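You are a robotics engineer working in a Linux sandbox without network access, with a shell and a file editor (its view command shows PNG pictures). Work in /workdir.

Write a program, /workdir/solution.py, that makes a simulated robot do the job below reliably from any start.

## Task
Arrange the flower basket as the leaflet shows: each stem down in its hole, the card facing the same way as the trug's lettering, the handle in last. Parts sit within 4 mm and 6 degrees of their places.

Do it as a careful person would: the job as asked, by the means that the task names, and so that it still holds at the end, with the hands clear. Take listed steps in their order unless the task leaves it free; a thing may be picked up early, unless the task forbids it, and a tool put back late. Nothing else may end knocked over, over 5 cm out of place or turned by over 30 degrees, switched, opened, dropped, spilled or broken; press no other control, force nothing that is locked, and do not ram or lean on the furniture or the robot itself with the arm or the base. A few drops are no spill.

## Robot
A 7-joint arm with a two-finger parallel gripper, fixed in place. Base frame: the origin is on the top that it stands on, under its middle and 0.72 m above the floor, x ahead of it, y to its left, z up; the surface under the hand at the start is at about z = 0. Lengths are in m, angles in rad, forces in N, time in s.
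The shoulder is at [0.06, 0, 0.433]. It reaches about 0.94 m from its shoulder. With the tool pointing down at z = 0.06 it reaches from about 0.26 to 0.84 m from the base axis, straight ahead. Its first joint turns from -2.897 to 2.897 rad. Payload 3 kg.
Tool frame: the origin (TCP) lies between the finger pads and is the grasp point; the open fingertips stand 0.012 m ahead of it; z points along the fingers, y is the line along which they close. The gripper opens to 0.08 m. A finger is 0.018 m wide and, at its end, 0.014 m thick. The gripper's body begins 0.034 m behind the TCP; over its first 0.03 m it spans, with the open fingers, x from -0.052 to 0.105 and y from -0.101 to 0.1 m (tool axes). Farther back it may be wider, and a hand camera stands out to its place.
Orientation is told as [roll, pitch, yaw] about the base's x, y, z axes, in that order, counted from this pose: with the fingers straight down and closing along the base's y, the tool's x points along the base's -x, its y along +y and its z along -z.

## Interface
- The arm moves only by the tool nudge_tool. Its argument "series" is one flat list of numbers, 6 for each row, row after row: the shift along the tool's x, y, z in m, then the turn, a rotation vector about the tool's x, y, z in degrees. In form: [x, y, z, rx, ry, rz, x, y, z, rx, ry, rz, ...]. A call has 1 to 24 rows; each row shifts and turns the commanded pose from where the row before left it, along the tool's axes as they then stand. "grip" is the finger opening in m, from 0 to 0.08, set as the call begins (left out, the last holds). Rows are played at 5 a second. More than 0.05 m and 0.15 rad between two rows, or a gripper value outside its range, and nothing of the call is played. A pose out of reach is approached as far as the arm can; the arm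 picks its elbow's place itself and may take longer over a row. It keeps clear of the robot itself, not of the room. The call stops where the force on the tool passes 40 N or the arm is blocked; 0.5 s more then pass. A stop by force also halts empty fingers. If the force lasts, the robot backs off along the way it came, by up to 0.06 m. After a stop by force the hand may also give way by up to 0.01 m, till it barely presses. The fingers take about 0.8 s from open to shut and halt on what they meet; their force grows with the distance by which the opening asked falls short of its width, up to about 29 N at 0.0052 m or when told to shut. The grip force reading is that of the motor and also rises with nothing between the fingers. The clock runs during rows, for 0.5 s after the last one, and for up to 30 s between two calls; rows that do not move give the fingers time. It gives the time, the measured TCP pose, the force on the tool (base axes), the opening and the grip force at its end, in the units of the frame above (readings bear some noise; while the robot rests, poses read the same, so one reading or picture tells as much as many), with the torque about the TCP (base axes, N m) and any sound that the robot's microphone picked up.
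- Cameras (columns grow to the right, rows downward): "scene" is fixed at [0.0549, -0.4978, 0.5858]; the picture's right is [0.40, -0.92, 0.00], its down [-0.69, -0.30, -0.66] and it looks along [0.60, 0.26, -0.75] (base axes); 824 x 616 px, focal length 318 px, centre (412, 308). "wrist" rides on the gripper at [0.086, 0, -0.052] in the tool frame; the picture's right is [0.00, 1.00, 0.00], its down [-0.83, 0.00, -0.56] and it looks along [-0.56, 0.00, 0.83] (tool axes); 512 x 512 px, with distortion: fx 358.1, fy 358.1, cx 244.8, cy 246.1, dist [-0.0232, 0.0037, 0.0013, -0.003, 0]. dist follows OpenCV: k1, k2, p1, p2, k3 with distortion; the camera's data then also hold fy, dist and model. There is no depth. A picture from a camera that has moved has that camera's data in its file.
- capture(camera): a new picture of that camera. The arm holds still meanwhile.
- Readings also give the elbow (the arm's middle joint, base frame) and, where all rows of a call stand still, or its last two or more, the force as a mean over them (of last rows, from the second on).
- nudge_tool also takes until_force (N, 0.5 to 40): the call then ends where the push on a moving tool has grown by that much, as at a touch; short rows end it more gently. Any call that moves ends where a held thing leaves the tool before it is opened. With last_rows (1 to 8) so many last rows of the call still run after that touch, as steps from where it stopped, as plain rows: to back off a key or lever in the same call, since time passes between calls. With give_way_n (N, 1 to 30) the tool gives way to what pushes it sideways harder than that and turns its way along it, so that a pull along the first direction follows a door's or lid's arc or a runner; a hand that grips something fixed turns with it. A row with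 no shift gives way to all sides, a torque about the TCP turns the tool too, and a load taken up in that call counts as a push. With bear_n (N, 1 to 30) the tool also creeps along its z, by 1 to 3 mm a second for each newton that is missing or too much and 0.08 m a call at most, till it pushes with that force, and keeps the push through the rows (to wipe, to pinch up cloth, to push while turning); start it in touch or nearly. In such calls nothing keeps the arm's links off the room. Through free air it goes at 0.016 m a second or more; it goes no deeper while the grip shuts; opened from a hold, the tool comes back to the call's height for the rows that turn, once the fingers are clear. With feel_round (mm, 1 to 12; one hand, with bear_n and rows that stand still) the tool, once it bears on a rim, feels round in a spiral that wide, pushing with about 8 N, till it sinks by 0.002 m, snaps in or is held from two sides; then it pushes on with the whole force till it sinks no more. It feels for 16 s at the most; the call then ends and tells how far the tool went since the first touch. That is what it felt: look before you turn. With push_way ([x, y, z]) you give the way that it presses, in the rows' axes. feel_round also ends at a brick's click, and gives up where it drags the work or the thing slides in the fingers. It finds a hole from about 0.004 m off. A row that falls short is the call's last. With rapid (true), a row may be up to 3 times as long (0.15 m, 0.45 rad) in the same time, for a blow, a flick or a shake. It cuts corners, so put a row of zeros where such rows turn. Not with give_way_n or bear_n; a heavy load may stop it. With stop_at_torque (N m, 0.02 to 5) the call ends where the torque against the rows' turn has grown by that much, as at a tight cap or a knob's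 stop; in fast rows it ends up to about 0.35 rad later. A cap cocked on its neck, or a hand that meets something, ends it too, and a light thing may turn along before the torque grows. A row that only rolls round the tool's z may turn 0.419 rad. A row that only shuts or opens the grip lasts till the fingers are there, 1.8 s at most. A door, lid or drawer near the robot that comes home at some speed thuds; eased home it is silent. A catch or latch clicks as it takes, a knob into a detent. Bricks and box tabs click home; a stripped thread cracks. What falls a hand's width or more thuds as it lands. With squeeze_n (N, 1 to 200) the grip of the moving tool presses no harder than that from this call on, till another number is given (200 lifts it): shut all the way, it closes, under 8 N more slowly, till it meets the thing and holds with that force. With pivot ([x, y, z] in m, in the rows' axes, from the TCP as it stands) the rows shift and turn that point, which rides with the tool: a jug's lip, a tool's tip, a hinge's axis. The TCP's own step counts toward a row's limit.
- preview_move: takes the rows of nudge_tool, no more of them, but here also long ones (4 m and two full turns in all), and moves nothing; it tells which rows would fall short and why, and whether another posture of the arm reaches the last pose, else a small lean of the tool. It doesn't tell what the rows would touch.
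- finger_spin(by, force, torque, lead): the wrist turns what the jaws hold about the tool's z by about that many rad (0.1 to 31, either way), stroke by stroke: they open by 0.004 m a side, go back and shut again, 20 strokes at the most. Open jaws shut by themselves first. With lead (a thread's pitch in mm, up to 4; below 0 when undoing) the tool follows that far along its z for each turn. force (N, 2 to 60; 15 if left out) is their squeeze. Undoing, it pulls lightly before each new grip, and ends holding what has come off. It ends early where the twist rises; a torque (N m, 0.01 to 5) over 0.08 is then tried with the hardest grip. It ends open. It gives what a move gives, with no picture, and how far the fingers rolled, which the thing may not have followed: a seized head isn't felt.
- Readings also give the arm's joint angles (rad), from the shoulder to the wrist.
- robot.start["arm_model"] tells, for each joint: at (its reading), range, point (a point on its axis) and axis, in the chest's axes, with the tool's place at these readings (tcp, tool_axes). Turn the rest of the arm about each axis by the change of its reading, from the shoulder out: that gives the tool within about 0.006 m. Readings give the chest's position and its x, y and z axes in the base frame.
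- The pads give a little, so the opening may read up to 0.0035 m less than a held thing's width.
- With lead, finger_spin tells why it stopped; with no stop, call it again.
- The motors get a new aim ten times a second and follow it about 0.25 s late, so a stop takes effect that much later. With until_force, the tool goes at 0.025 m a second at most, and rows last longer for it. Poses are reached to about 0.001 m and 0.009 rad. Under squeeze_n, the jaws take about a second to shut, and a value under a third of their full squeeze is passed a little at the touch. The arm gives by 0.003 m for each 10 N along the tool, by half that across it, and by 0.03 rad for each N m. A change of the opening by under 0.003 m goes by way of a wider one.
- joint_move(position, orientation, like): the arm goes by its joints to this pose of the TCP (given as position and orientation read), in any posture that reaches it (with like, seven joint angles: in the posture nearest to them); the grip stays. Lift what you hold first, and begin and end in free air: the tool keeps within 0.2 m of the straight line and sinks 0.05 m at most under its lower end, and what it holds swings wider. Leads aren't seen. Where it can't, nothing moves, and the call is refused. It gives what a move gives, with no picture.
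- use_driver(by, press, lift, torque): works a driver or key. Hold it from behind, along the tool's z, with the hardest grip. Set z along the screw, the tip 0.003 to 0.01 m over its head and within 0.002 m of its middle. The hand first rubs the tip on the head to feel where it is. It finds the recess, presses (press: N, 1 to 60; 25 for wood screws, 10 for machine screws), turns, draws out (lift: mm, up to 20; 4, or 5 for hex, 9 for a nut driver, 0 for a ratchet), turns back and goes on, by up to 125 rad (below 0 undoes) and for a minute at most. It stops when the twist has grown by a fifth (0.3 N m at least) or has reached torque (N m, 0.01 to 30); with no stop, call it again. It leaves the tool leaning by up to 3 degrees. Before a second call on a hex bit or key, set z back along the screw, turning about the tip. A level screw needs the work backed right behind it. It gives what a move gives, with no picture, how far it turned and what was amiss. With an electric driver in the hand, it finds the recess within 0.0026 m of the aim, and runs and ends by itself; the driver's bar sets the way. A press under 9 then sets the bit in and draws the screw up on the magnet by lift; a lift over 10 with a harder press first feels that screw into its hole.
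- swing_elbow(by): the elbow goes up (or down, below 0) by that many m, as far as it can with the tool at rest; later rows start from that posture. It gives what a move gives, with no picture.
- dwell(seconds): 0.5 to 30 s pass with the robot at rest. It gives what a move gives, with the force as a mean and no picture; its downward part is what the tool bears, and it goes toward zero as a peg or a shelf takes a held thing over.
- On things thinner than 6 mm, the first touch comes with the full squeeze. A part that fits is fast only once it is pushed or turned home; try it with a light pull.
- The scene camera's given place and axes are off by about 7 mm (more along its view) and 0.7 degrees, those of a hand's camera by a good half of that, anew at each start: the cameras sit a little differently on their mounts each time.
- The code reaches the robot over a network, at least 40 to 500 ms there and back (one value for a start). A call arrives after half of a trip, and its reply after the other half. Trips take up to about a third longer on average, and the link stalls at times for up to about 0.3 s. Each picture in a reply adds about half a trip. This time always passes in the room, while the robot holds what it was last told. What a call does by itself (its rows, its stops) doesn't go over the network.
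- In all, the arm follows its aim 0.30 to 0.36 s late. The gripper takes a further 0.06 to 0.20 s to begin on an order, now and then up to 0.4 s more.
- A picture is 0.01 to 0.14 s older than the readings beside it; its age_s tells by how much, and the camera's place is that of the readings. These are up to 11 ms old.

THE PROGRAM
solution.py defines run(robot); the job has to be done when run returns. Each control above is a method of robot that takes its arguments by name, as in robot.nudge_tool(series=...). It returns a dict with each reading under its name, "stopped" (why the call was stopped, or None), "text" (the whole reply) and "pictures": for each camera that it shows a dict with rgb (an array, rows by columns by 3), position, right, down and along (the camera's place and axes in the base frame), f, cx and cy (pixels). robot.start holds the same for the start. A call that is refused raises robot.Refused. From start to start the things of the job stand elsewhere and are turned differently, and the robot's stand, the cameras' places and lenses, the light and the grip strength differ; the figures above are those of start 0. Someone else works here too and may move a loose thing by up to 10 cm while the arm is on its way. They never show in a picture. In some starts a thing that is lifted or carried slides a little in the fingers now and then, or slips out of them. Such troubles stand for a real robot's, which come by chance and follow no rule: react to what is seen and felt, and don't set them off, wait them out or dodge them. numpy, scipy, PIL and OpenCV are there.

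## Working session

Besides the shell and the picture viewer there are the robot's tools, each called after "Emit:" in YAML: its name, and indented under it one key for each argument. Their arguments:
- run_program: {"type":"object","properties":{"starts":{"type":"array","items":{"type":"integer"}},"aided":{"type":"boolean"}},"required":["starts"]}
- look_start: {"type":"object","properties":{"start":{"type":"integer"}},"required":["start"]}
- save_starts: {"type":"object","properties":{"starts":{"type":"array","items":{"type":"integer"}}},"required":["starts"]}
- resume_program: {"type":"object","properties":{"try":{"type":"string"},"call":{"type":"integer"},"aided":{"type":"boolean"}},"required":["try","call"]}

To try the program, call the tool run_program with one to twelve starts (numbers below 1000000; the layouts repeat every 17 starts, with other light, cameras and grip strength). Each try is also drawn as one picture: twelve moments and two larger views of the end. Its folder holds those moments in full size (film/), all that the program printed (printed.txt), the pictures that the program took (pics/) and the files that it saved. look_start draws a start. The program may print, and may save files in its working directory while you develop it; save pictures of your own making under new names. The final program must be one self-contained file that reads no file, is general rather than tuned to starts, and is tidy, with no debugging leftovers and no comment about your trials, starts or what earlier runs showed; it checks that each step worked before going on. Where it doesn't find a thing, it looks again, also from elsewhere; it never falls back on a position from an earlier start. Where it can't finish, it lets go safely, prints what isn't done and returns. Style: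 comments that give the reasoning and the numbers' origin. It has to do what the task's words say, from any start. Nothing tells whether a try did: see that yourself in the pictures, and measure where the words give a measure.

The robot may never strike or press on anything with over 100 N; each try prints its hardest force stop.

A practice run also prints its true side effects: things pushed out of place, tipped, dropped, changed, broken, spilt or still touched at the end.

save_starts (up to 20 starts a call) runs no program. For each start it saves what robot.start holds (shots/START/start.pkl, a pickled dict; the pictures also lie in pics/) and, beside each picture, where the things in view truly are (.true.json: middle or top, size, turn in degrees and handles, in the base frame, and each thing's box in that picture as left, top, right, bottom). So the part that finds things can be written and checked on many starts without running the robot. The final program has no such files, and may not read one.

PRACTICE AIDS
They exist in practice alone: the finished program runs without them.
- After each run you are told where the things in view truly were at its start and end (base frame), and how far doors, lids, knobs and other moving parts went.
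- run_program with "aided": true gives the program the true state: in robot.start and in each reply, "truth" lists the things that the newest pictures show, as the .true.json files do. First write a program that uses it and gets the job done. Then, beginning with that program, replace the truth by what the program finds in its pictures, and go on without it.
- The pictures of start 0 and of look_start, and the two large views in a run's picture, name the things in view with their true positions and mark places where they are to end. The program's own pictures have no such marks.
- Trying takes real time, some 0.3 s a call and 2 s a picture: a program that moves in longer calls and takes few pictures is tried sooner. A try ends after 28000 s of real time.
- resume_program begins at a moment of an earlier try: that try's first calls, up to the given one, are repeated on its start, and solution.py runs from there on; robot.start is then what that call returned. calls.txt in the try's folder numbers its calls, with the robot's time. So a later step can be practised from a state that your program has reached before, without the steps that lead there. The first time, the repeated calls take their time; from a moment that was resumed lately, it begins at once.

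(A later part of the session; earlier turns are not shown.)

```bash
cd /workdir; ls; ls parts dev; wc -l parts/*; cat parts/00_head.py parts/10_geometry.py parts/20_clearance.py
```

```text
dev
parts
pics
runs
shots
solution.py
start0
tmp
dev:
TR.pkl
base.py
cal.pkl
ed.py
fin.py
found.pkl
lib.py
mk.sh
mont.py
o1.py
o2.py
o3.py
t_cal.py
t_parts.py
t_plan.py
t_prof.py
t_search.py
t_table.py
x_census.py
x_log.py
x_phys.py
x_survey.py

parts:
00_head.py
10_geometry.py
20_clearance.py
30_arm.py
40_picture.py
50_table.py
60_look.py
65_things.py
70_fit.py
72_search.py
75_room.py
80_world.py
85_plan.py
   10 parts/00_head.py
   96 parts/10_geometry.py
  144 parts/20_clearance.py
  316 parts/30_arm.py
  114 parts/40_picture.py
   44 parts/50_table.py
   51 parts/60_look.py
  185 parts/65_things.py
  124 parts/70_fit.py
  146 parts/72_search.py
   47 parts/75_room.py
  267 parts/80_world.py
  146 parts/85_plan.py
 1690 total
"""Arranges the flower basket as its leaflet shows."""
import itertools
from collections import namedtuple
from dataclasses import dataclass, replace

import cv2
import numpy as np
from scipy import ndimage, optimize
from scipy.spatial.transform import Rotation


# ---------------------------------------------------------------------------------------------
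# Geometry. Poses are 4 x 4 matrices; most helpers also take stacks of them.
# ---------------------------------------------------------------------------------------------

UP = np.array([0.0, 0.0, 1.0])
TOOL_DOWN = np.diag([-1.0, 1.0, -1.0])  # the tool's axes at roll = pitch = yaw = 0


class Trouble(Exception):
    """A step could not be done; the message says which."""


def norm(vectors):
    return np.linalg.norm(vectors, axis=-1)


def unit(vectors):
    vectors = np.asarray(vectors, float)
    return vectors / np.maximum(norm(vectors), 1e-12)[..., None]


def heading(angle):
    """The level unit vector at this angle from the base's x."""
    return np.stack([np.cos(angle), np.sin(angle), np.zeros_like(angle, float)], -1)


def spin(vectors):
    """The rotation matrices of rotation vectors."""
    vectors = np.asarray(vectors, float)
    return Rotation.from_rotvec(vectors.reshape(-1, 3)).as_matrix().reshape(*vectors.shape, 3)


def turn_of(rotations):
    """The rotation vectors of rotation matrices."""
    flat = Rotation.from_matrix(rotations.reshape(-1, 3, 3))
    return flat.as_rotvec().reshape(rotations.shape[:-1])


def pose(position=(0, 0, 0), rotation=np.eye(3)):
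    position, rotation = np.asarray(position, float), np.asarray(rotation, float)
    result = np.zeros(np.broadcast_shapes(position.shape[:-1], rotation.shape[:-2]) + (4, 4))
    result[..., :3, :3], result[..., :3, 3], result[..., 3, 3] = rotation, position, 1
    return result


def flat_pose(x, y, yaw, z=0.0):
    return pose((x, y, z), spin(yaw * UP))


HALF_TURN = flat_pose(0, 0, np.pi)


def yaw_of(frame):
    return np.arctan2(frame[1, 0], frame[0, 0])


def inverse(frames):
    back = np.swapaxes(frames[..., :3, :3], -1, -2)
    return pose(-(back @ frames[..., :3, 3:])[..., 0], back)


def carry(frames, points):
    """Points given in a frame (or in each of a stack of frames), told in its parent's axes."""
    points = np.asarray(points, float)
    if frames.ndim == 2 or points.ndim == 1:
        return np.einsum("...ij,...j->...i", frames[..., :3, :3], points) + frames[..., :3, 3]
    return points @ np.swapaxes(frames[..., :3, :3], -1, -2) + frames[..., None, :3, 3]


def shifted(frames, offset):
    return pose(frames[..., :3, 3] + offset, frames[..., :3, :3])


def gap_between(a, b):
    """How far apart two poses are: in m and in rad."""
    turn = turn_of(np.swapaxes(a[..., :3, :3], -1, -2) @ b[..., :3, :3])
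    return norm(a[..., :3, 3] - b[..., :3, 3]), norm(turn)


def straight(start, end, step, turn):
    """Poses on the straight way to end, at most step and turn apart; start is left out."""
    length, angle = gap_between(start, end)
    count = int(max(1, np.ceil(length / step), np.ceil(angle / turn)))
    share = np.arange(1, count + 1)[:, None] / count
    whole = turn_of(start[:3, :3].T @ end[:3, :3])
    return pose(start[:3, 3] + share * (end[:3, 3] - start[:3, 3]),
                start[:3, :3] @ spin(share * whole))


def across(axis):
    """Two unit vectors square to axis and to each other; the first is level."""
    level = np.cross(UP, axis)
    first = unit(level) if norm(level) > 1e-6 else np.array([0.0, 1.0, 0.0])
    return first, np.cross(axis, first)


# ---------------------------------------------------------------------------------------------
# Clearance. Things are boxes and balls; the hand is boxes along its own axes, the arm balls.
# ---------------------------------------------------------------------------------------------

NO_BALLS = np.zeros((0, 4))
Shape = namedtuple("Shape", "boxes balls", defaults=((), NO_BALLS))


def box(frame, low, high):
    """The box between two corners given in frame, as its middle's pose and its half sizes."""
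    low, high = np.asarray(low, float), np.asarray(high, float)
    return frame @ pose((low + high) / 2), np.abs(high - low) / 2


def rod(start, end, radius):
    """A round bar as a row of balls (x, y, z, radius), a radius apart."""
    count = int(np.ceil(norm(np.subtract(end, start)) / radius)) + 1
    return np.column_stack([np.linspace(start, end, count), np.full(count, radius)])


def carry_balls(frame, balls):
    return np.column_stack([carry(frame, balls[:, :3]), balls[:, 3]])


# The hand as (low corner, high corner, room to leave), in the tool's axes. The spans are the
# data sheet's, split into parts as the scene camera shows them. The arm tracks to 1 mm and
# 0.01 rad, so the room grows from 1.5 mm at the fingers to 10 mm at the wrist.
HAND_PARTS = (
    ((-0.023, -0.102, -0.060), (0.023, 0.102, -0.034), 0.004),   # body, finger side
    ((-0.032, -0.104, -0.125), (0.032, 0.104, -0.060), 0.006),   # body, flange side, cable
    ((-0.053, -0.020, -0.082), (-0.020, 0.020, -0.042), 0.004),  # box on its back
    ((0.074, -0.014, -0.082), (0.110, 0.014, -0.044), 0.004),    # camera
    ((0.020, -0.007, -0.100), (0.080, 0.007, -0.064), 0.004),    # camera's boom
    ((-0.046, -0.097, -0.150), (0.046, 0.046, -0.098), 0.008),   # last link with its buttons
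    ((-0.046, -0.046, -0.260), (0.046, 0.046, -0.150), 0.010),   # wrist
)
# A finger as (half width, thickness, from z, to z): it thickens toward its root.
FINGER_PARTS = ((0.009, 0.0145, -0.009, 0.012), (0.010, 0.021, -0.020, -0.009),
                (0.0105, 0.027, -0.036, -0.020))
FINGER_ROOM = 0.0015
ARM_ROOM = 0.015
# The robot's own stand, as the scene camera shows it: plate with its foot, base, mast.
STAND = Shape([box(np.eye(4), (-0.200, -0.140, 0.0), (0.153, 0.218, 0.102)),
               box(np.eye(4), (-0.100, -0.100, 0.1), (0.140, 0.100, 0.250)),
               box(np.eye(4), (-0.010, -0.075, 0.2), (0.130, 0.075, 0.500)),
               box(np.eye(4), (-0.190, 0.130, 0.1), (-0.110, 0.210, 1.200))])
TABLE_TOP = Shape([box(np.eye(4), (-3, -3, -1), (3, 3, 0))])


def hand_boxes(opening, fingers=True, body=True):
    """Middles, half sizes and the room to leave, for the hand at a finger opening."""
    parts = list(HAND_PARTS) if body else []
    if fingers:
        parts += [((-half, side * opening / 2, low), (half, side * (opening / 2 + thick), high),
                   FINGER_ROOM) for side in (-1, 1) for half, thick, low, high in FINGER_PARTS]
    low, high, room = (np.array(column, float) for column in zip(*parts))
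    return (low + high) / 2, np.abs(high - low) / 2, room


def outside(offsets, halves):
    """Signed distance from boxes, of points told from their middles along their axes."""
    excess = np.abs(offsets) - halves
    return norm(np.maximum(excess, 0)) + np.minimum(excess.max(-1), 0)


def boxes_apart(frames, halves, middles, own_halves):
    """Widest gap over the 15 separating axes between boxes at frames (n) and each of some
    boxes (m) that lie along the axes: n x m, below 0 where they overlap."""
    rotation = frames[:, :3, :3]
    slant = np.abs(rotation)
    offset = frames[:, None, :3, 3] - middles
    gap = (np.abs(offset) - own_halves - (slant @ halves[..., None])[:, None, :, 0]).max(-1)
    gap = np.maximum(gap, (np.abs(offset @ rotation) - halves[:, None] - own_halves @ slant).max(-1))
    theirs = slant[:, :, [1, 2, 0]] * halves[:, None, [2, 0, 1]] \
        + slant[:, :, [2, 0, 1]] * halves[:, None, [1, 2, 0]]
    for i, j, k in ((0, 1, 2), (1, 2, 0), (2, 0, 1)):
        span = np.abs(offset[..., k, None] * rotation[:, None, j]
                      - offset[..., j, None] * rotation[:, None, k])
        ours = own_halves[:, j, None] * slant[:, None, k] + own_halves[:, k, None] * slant[:, None, j]
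        length = np.sqrt(np.maximum(1 - rotation[:, None, i] ** 2, 0))
        edge = (span - ours - theirs[:, None, i]) / np.maximum(length, 1e-3)
        gap = np.maximum(gap, np.where(length > 1e-3, edge, -np.inf).max(-1))
    return gap


class Obstacles:
    """A set of shapes that the hand, the arm and what they hold must keep off."""

    FAR = 0.06  # gaps wider than this are all alike

    def __init__(self, shapes):
        self.shapes = list(shapes)
        boxes = [each for shape in self.shapes for each in shape.boxes]
        self.frames = np.array([frame for frame, _ in boxes]).reshape(-1, 4, 4)
        self.halves = np.array([half for _, half in boxes]).reshape(-1, 3)
        self.back = inverse(self.frames)
        self.clusters = [shape.balls for shape in self.shapes if len(shape.balls)]

    def _from_boxes(self, points):
        """Distance of each point (n) from each box (m): n x m."""
        return outside(carry(self.back, points), self.halves[:, None]).T

    def point_gap(self, points):
        """Distance from each point to the nearest shape, up to FAR at least."""
        flat = points.reshape(-1, 3)
        gap = self._from_boxes(flat).min(1, initial=1.0)
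        for balls in self.clusters:
            middle = balls[:, :3].mean(0)
            reach = (norm(balls[:, :3] - middle) + balls[:, 3]).max()
            near = norm(flat - middle) < reach + 2.5 * self.FAR
            apart = norm(flat[near, None] - balls[:, :3]) - balls[:, 3]
            gap[near] = np.minimum(gap[near], apart.min(1))
        return gap.reshape(points.shape[:-1])

    def hand_gap(self, tools, hand):
        """What is left, beyond the room it needs, between the hand and the shapes at each pose."""
        middles, halves, room = hand
        gap, back = np.full(len(tools), self.FAR), inverse(tools)
        # A ball of 0.19 m round the middle of the hand's body holds all of it.
        core, reach = carry(tools, (0.0, 0.0, -0.11)), 0.19 + self.FAR
        which, other = np.nonzero(self._from_boxes(core) < reach)
        apart = boxes_apart(back[which] @ self.frames[other], self.halves[other], middles, halves)
        np.minimum.at(gap, which, (apart - room).min(1))
        for balls in self.clusters:
            middle = balls[:, :3].mean(0)
            size = (norm(balls[:, :3] - middle) + balls[:, 3]).max()
            rough = outside(carry(back, middle)[:, None] - middles, halves) - size - room
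            which, part = np.nonzero(rough < gap[:, None])
            local = carry(back[which], balls[:, :3]) - middles[part, None]
            apart = (outside(local, halves[part, None]) - balls[:, 3]).min(1) - room[part]
            np.minimum.at(gap, which, apart)
        return gap

    def load_gap(self, tools, load):
        """The same for balls that ride with the tool."""
        if not len(load):
            return np.full(len(tools), self.FAR)
        return np.minimum((self.point_gap(carry(tools, load[:, :3])) - load[:, 3]).min(1), self.FAR)

    def hides(self, eyes, points):
        """Whether the shapes hide each of some points from each eye: eyes x points."""
        ways, runs = unit(eyes[:, None] - points), np.geomspace(0.002, 0.22, 18)[:, None]
        return self.point_gap(points[:, None] + runs * ways[:, :, None]).min(-1) < 0
```

```bash
cd /workdir; cat parts/30_arm.py parts/60_look.py
```

```text
# ---------------------------------------------------------------------------------------------
# The arm: its kinematics, ways between poses, and the calls that move it.
# ---------------------------------------------------------------------------------------------

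OPEN = 0.08


class Chain:
    """Forward and inverse kinematics from the arm model that the robot gives."""

    SPARE = 0.06  # rad to keep from a joint's ends; the model is good to about 0.01 rad

    def __init__(self, start):
        model = start["arm_model"]
        chest = pose(start["chest position"], np.transpose(start["chest axes"]))
        self.rest = np.array(model["at"])
        self.low, self.high = np.transpose(model["range"])
        self.axes = unit(np.array(model["axis"]) @ chest[:3, :3].T)
        self.points = carry(chest, model["point"])
        self.tool = chest @ pose(model["tcp"], np.transpose(model["tool_axes"]))
        self.crosses = np.cross(np.eye(3), self.axes[:, None])
        # Balls round the links, each with the joint it rides on: upper arm, elbow, forearm,
        # wrist. The forearm's flat half and the wrist's cap lie on the right of the arm.
        shoulder, upper, elbow, wrist = self.points[1:5]
        left, along = self.axes[5], self.axes[4]
        self.links = [(2, rod((shoulder + upper) / 2, upper, 0.07)),
                      (3, rod(elbow - 0.05 * self.axes[3], elbow + 0.05 * self.axes[3], 0.07)),
                      (4, rod(wrist - 0.33 * along, wrist - 0.2 * along, 0.065)),
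                      (4, rod(wrist - 0.2 * along - 0.05 * left, wrist - 0.08 * left, 0.045)),
                      (5, rod(wrist - 0.07 * left, wrist, 0.058))]

    def motions(self, joints):
        """How each link has moved from the model's posture: n x 7 poses."""
        angle = (joints - self.rest)[..., None, None]
        rotation = np.eye(3) + np.sin(angle) * self.crosses \
            + (1 - np.cos(angle)) * (self.crosses @ self.crosses)
        result = pose(self.points - (rotation @ self.points[..., None])[..., 0], rotation)
        for joint in range(1, 7):
            result[:, joint] = result[:, joint - 1] @ result[:, joint]
        return result

    def forward(self, joints):
        return self.motions(joints)[:, 6] @ self.tool

    def link_balls(self, joints):
        moved = self.motions(joints)
        middles = np.concatenate([carry(moved[:, j], balls[:, :3]) for j, balls in self.links], 1)
        return middles, np.concatenate([balls[:, 3] for _, balls in self.links])

    def spare(self, joints):
        return np.minimum(joints - self.low, self.high - joints).min(-1)

    def strain(self, joints):
        """A cost that is low for postures with the elbow up and all joints off their ends."""
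        near = np.maximum(0.45 - np.minimum(joints - self.low, self.high - joints), 0)
        return 6 * (near ** 2).sum(-1) + 0.12 * joints[..., 2] ** 2 + 0.04 * joints[..., 4] ** 2 \
            + 2 * np.maximum(0.7 - joints[..., 3], 0)

    def solve(self, joints, tools, rounds, ease=0.0):
        """Damped least-squares steps toward the tool poses, and whether each got there. With
        ease the elbow also swings to less strain; without, it moves least, as the robot's does."""
        for _ in range(rounds):
            moved = self.motions(joints)
            now = moved[:, 6] @ self.tool
            axes = (moved[..., :3, :3] @ self.axes[..., None])[..., 0]
            points = (moved[..., :3, :3] @ self.points[..., None])[..., 0] + moved[..., :3, 3]
            # Turns count as the shift they cause 0.3 m away.
            columns = np.concatenate([np.cross(axes, now[:, None, :3, 3] - points), 0.3 * axes], -1)
            turn = turn_of(tools[:, :3, :3] @ np.swapaxes(now[:, :3, :3], 1, 2))
            error = np.concatenate([tools[:, :3, 3] - now[:, :3, 3], 0.3 * turn], -1)
            push = np.maximum(0.45 - (joints - self.low), 0) - np.maximum(0.45 - (self.high - joints), 0)
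            wish = ease * (3 * push - joints * (0, 0, 0.12, 0, 0.04, 0, 0))
            rows = np.swapaxes(columns, 1, 2)
            damping = (2e-5 + 0.05 * (error ** 2).sum(-1))[:, None, None] * np.eye(6)
            wanted = error[..., None] - rows @ wish[..., None]
            step = wish + (columns @ np.linalg.solve(rows @ columns + damping, wanted))[..., 0]
            step /= np.maximum(np.abs(step).max(-1, keepdims=True) / 0.5, 1)
            joints = np.clip(joints + step, self.low + self.SPARE, self.high - self.SPARE)
        length, angle = gap_between(self.forward(joints), tools)
        return joints, (length < 0.0015) & (angle < 0.01)

    def postures(self, tools, now):
        """Postures for each tool pose, from several first guesses: n x guesses x 7, and which hold."""
        shapes = np.array([(0, 0.2, 0, 2.2, 0, 0.8, 0), (0.6, 0.3, -0.7, 2.2, 1.2, 1.0, 0),
                           (-0.6, 0.3, 0.7, 2.2, -1.2, 1.0, 0), (0.9, 0.6, -1.2, 2.3, -1.3, 0.8, 0),
                           (-0.9, 0.6, 1.2, 2.3, 1.3, 0.8, 0)])
        wrist = carry(tools, (0.0, 0.0, -0.2)) - self.points[0]
        guess = np.tile(shapes, (len(tools), 1, 1))
        guess[..., 0] += np.arctan2(wrist[:, 1], wrist[:, 0])[:, None]
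        guess = np.concatenate([guess, np.tile(now, (len(tools), 1, 1))], 1).reshape(-1, 7)
        goals = np.repeat(tools, len(shapes) + 1, 0)
        # The last joint starts at the roll that fits best, taken within its range.
        left = np.swapaxes(self.forward(guess)[:, :3, :3], 1, 2) @ goals[:, :3, :3]
        roll = guess[:, 6] + np.arctan2(left[:, 1, 0] - left[:, 0, 1], left[:, 0, 0] + left[:, 1, 1])
        middle = (self.low[6] + self.high[6]) / 2
        guess[:, 6] = (roll - middle + np.pi) % (2 * np.pi) - np.pi + middle
        joints, _ = self.solve(np.clip(guess, self.low, self.high), goals, 22, ease=0.35)
        joints, good = self.solve(joints, goals, 5)
        return joints.reshape(len(tools), -1, 7), good.reshape(len(tools), -1)

    def track(self, joints, way):
        """The postures along a row of close poses, or None if the arm cannot follow it."""
        result, joints = [], joints[None]
        for tool in way:
            after, good = self.solve(joints, tool[None], 3)
            if not good[0] or np.abs(after - joints).max() > 0.45:
                return None
            joints = after
            result.append(joints[0])
        return np.array(result)


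class Arm:
    """The robot, with its last readings and the pose that it was last told."""

    def __init__(self, robot):
        self.robot, self.chain = robot, Chain(robot.start)
        self.load = NO_BALLS  # what the hand holds, in the tool's axes
        self._read(robot.start)
        self.aim, self.opening = self.tool, self.width

    def _read(self, reply):
        rotation = Rotation.from_euler("xyz", reply["orientation"]).as_matrix() @ TOOL_DOWN
        self.tool = pose(reply["position"], rotation)
        self.joints = np.array(reply["joint angles"])
        self.width, self.force = reply["grip_width"], np.array(reply["wrist_force"])
        self.stopped = reply["stopped"]

    # -- Calls ---------------------------------------------------------------------------------

    def _play(self, way, rest=1, **options):
        """Plays close poses as rows, then rests; tells whether the tool got there unhindered."""
        way = np.concatenate([way, np.repeat(way[-1:], rest, 0)])
        for first in range(0, len(way), 24):
            part = way[first:first + 24]
            steps = inverse(np.concatenate([self.aim[None], part[:-1]])) @ part
            rows = np.column_stack([steps[:, :3, 3], np.degrees(turn_of(steps[:, :3, :3]))])
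            self._read(self.robot.nudge_tool(series=rows.round(6).ravel().tolist(), **options))
            self.aim = part[-1]
            if self.stopped:
                break
        length, angle = gap_between(self.aim, self.tool)
        if self.stopped or length > 0.006 or angle > 0.04:
            self.aim = self.tool
            return False
        return True

    def line(self, *stops, step=0.035, **options):
        """Goes straight from stop to stop at step m a row (a row lasts 0.2 s)."""
        corners = [self.aim, *stops]
        turn = min(0.13, 4 * step)
        return self._play(np.concatenate([straight(a, b, step, turn)
                                          for a, b in zip(corners, corners[1:])]), **options)

    def shift(self, offset, **options):
        return self.line(shifted(self.aim, offset), **options)

    def trim(self, point, goal, within=0.0004):
        """Brings a point that rides with the tool to goal. Joint friction leaves about 0.7 mm
        after any move, and a full correction overshoots, so it corrects by 70 % at a time."""
        for _ in range(4):
            error = goal - carry(self.tool, point)
            if norm(error[:2]) < within and abs(error[2]) < 2 * within:
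                break
            self.shift(0.7 * error)

    def grip(self, opening, **options):
        """Sets the opening and waits for the fingers; returns the width that they then read."""
        self.opening = float(np.clip(opening, 0, OPEN))
        self._play(self.aim[None], rest=0, grip=self.opening, **options)
        return self.width

    def swing(self, joints, tool):
        """Goes by the joints to a pose; tells whether it got there in the posture asked."""
        angles = Rotation.from_matrix(tool[:3, :3] @ TOOL_DOWN).as_euler("xyz")
        try:
            self._read(self.robot.joint_move(position=tool[:3, 3].tolist(),
                                             orientation=angles.tolist(), like=joints.tolist()))
        except self.robot.Refused:
            return False
        arrived = not self.stopped and gap_between(tool, self.tool)[0] < 0.006
        self.aim = tool if arrived else self.tool
        return arrived

    # -- Ways ----------------------------------------------------------------------------------

    def body_gap(self, joints, obstacles):
        """What is left between the arm's links and the obstacles, beyond the room they need."""
        middles, radii = self.chain.link_balls(joints)
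        others = Obstacles(shape for shape in obstacles.shapes if shape is not STAND)
        gap = (others.point_gap(middles) - radii).min(1) - ARM_ROOM
        # Only the forearm and the wrist can swing down to the stand.
        far = len(self.chain.links[0][1]) + len(self.chain.links[1][1])
        to_stand = (Obstacles([STAND]).point_gap(middles[:, far:]) - radii[far:]).min(1)
        return np.minimum(gap, to_stand)

    def _gaps(self, tools, joints, obstacles):
        hand = hand_boxes(max(self.opening, self.width))
        return np.minimum.reduce([obstacles.hand_gap(tools, hand), self.body_gap(joints, obstacles),
                                  obstacles.load_gap(tools, self.load)])

    def _straight_way(self, joints, start, end, obstacles, room):
        """The posture after a straight move that keeps room from the obstacles, else None.
        Near an end that is itself closer than that, the move only has to come no closer."""
        way = np.concatenate([start[None], straight(start, end, 0.015, 0.08)])
        postures = self.chain.track(joints, way)
        if postures is None:
            return None
        gaps = self._gaps(way, postures, obstacles)
        from_start, to_end = (norm(way[:, :3, 3] - each[:3, 3]) for each in (start, end))
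        need = np.minimum(gaps[0] + 0.1 * from_start, gaps[-1] + 0.1 * to_end) - 0.002
        return postures[-1] if (gaps >= np.minimum(need, room)).all() else None

    def _swing_way(self, start, end, obstacles):
        """The postures to swing through, or None if the swing is not clear by 25 mm."""
        share = np.linspace(0, 1, int(np.abs(end - start).max() / 0.05) + 2)[:, None]
        postures = start + share * (end - start)
        tools = self.chain.forward(postures)
        if self._gaps(tools, postures, obstacles).min() < 0.025:
            return None
        # The robot refuses a swing that strays 0.2 m from the line or dips 0.05 m: split those.
        places = tools[:, :3, 3]
        stray = norm(places - (places[0] + share * (places[-1] - places[0]))).max()
        if stray < 0.13 and places[:, 2].min() > min(places[0, 2], places[-1, 2]) - 0.03:
            return [end]
        halves = [self._swing_way(a, b, obstacles)
                  for a, b in ((start, (start + end) / 2), ((start + end) / 2, end))]
        return None if None in halves else halves[0] + halves[1]

    def _exits(self, joints, tool, obstacles):
        """Poses in free air that can be reached straight from a pose, nearest first."""
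        inward = unit((self.chain.points[0] - tool[:3, 3]) * (1, 1, 0))
        reach = norm((tool[:3, 3] - self.chain.points[0])[:2])
        found = []
        for rise in (0.0, 0.07, 0.14, 0.22, 0.3):
            sideways = [0 * UP, -0.4 * rise * tool[:3, 2], np.clip(reach - 0.45, -0.4 * rise, 0.6 * rise) * inward]
            for offset in sideways if rise else sideways[:1]:
                end = shifted(tool, rise * UP + offset)
                after = self._straight_way(joints, tool, end, obstacles, 0.008)
                if after is not None and self._gaps(end[None], after[None], obstacles)[0] > 0.027:
                    found.append((rise, after, end))
                    break
        return found

    def _hubs(self, first, last):
        """Postures with the hand high and near the base, to pass through on a long way."""
        def azimuth(joints):
            x, y, _ = self.chain.forward(joints[None])[0, :3, 3] - self.chain.points[0]
            return np.arctan2(y, x)
        return [np.array([azimuth(joints), lean, 0, bend, 0, np.pi - bend - lean, (first[6] + last[6]) / 2])
                for lean, bend in ((-0.45, 2.35), (-0.1, 1.9)) for joints in (first, last, (first + last) / 2)]

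    def route(self, joints, tool, obstacles, onward=()):
        """Legs to a pose, each (posture or None for a straight move, pose); None if there is no
        way. A straight move is taken if the arm can also follow the onward poses after it."""
        length, angle = gap_between(self.aim, tool)
        if length < 0.35 and angle < 1.7:
            after = self._straight_way(self.joints, self.aim, tool, obstacles, 0.012)
            if after is not None and self.chain.strain(after) < self.chain.strain(joints) + 0.3 \
                    and self.follows(after, [tool, *onward], obstacles):
                return [(None, tool)]
        pairs = sorted(itertools.product(self._exits(self.joints, self.aim, obstacles),
                                         self._exits(joints, tool, obstacles)),
                       key=lambda pair: pair[0][0] + pair[1][0])
        for by_hub in (False, True):
            for (rise, first, out), (sink, last, into) in pairs[::-1][:4] if by_hub else pairs:
                for via in [[hub] for hub in self._hubs(first, last)] if by_hub else [[]]:
                    corners, swings = [first, *via, last], []
                    for a, b in zip(corners, corners[1:]):
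                        part = self._swing_way(a, b, obstacles)
                        if part is None:
                            break
                        swings += part
                    else:
                        legs = [(each, self.chain.forward(each[None])[0]) for each in swings[:-1]]
                        return [(None, out)] * (rise > 0) + legs + [(last, into)] \
                            + [(None, tool)] * (sink > 0)
        return None

    def follows(self, joints, stops, obstacles):
        """Whether the arm can go straight through the stops with its links clear."""
        way = [stops[0][None]] + [straight(a, b, 0.02, 0.1) for a, b in zip(stops, stops[1:])]
        postures = self.chain.track(joints, np.concatenate(way))
        return postures is not None and self.body_gap(postures, obstacles).min() > 0

    def travel(self, legs):
        """Goes along a route; tells whether it got to the end."""
        return all(self.line(tool) if joints is None else self.swing(joints, tool)
                   for joints, tool in legs)

    def reachable(self, tools, obstacles, effort=0.1):
        """For each pose the best posture and its cost (infinite where there is none)."""
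        joints, good = self.chain.postures(tools, self.joints)
        cost = self.chain.strain(joints) + effort * np.abs(joints - self.joints).max(-1)
        gap = np.full(good.shape, -1.0)
        gap[good] = self.body_gap(joints[good], obstacles)
        cost = np.where(gap > 0, cost + 20 * np.maximum(0.02 - gap, 0), np.inf)
        best = cost.argmin(1)
        return joints[np.arange(len(tools)), best], cost.min(1)


    def go_to_any(self, tools, costs, obstacles):
        """Goes to the cheapest of some poses that is clear and within reach, if there is one."""
        gap = np.minimum(obstacles.hand_gap(tools, hand_boxes(max(self.opening, self.width))),
                         obstacles.load_gap(tools, self.load))
        costs = np.where(gap > 0.015, costs + 10 * np.maximum(0.03 - gap, 0), np.inf)
        order = np.argsort(costs)[:np.isfinite(costs).sum()]
        for first in range(0, min(len(order), 400), 80):
            batch = order[first:first + 80]
            joints, strain = self.reachable(tools[batch], obstacles)
            for best in np.argsort(costs[batch] + strain)[:min(3, np.isfinite(strain).sum())]:
                legs = self.route(joints[best], tools[batch[best]], obstacles)
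                if legs is not None and self.travel(legs):
                    return True
        return False


# ---------------------------------------------------------------------------------------------
# Looking: bringing the hand's camera to where it sees a place.
# ---------------------------------------------------------------------------------------------


def cone(*tilts, count=12):
    """Upward directions at these tilts from the vertical, count of them round each."""
    round_about = heading(np.arange(count) * 2 * np.pi / count)
    return np.concatenate([np.cos(tilt) * UP + np.sin(tilt) * round_about if tilt else UP[None]
                           for tilt in tilts])


def blank_fingers(picture, tool, width):
    for middle, half, _ in zip(*hand_boxes(width, body=False)):
        picture.blank(carry(tool, corners(middle - half, middle + half)))


class Eyes:
    """Takes pictures, and keeps those of the hand's camera."""

    def __init__(self, robot, arm):
        self.robot, self.arm, self.pictures = robot, arm, []
        self.wrist, self.scene = Camera(), Camera()
        first = Picture(robot.start["pictures"]["wrist"], Camera())
        self.mount = inverse(arm.tool) @ first.given

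    def overview(self):
        return Picture(self.robot.capture(camera="scene")["pictures"]["scene"], self.scene)

    def snap(self):
        picture = Picture(self.robot.capture(camera="wrist")["pictures"]["wrist"], self.wrist)
        blank_fingers(picture, self.arm.tool, self.arm.width)
        self.pictures.append(picture)
        return picture

    def look(self, target, directions, costs, distances, obstacles):
        """A picture of target from one of the directions, each with its cost, and from one of the
        distances, the first being best; None if the arm gets to none of them."""
        eyes = target + np.multiply.outer(distances, directions).reshape(-1, 3)
        cost = np.add.outer(0.25 * np.arange(len(distances)), costs).ravel()
        along = unit(target - eyes)
        right = unit(np.cross(along, (0.6, 0.8, 0.01)))
        axes = np.stack([right, np.cross(along, right), along], -1)
        rolls = spin(np.arange(12)[:, None] * np.pi / 6 * UP)
        tools = (pose(eyes[:, None], axes[:, None] @ rolls) @ inverse(self.mount)).reshape(-1, 4, 4)
        # Poses with the fingers pointing down are the easiest on the arm's wrist.
        cost = np.repeat(cost, len(rolls)) + 0.5 * (1 + tools[:, 2, 2]) \
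            + 0.05 * gap_between(self.arm.aim, tools)[1]
        return self.snap() if self.arm.go_to_any(tools, cost, obstacles) else None
```

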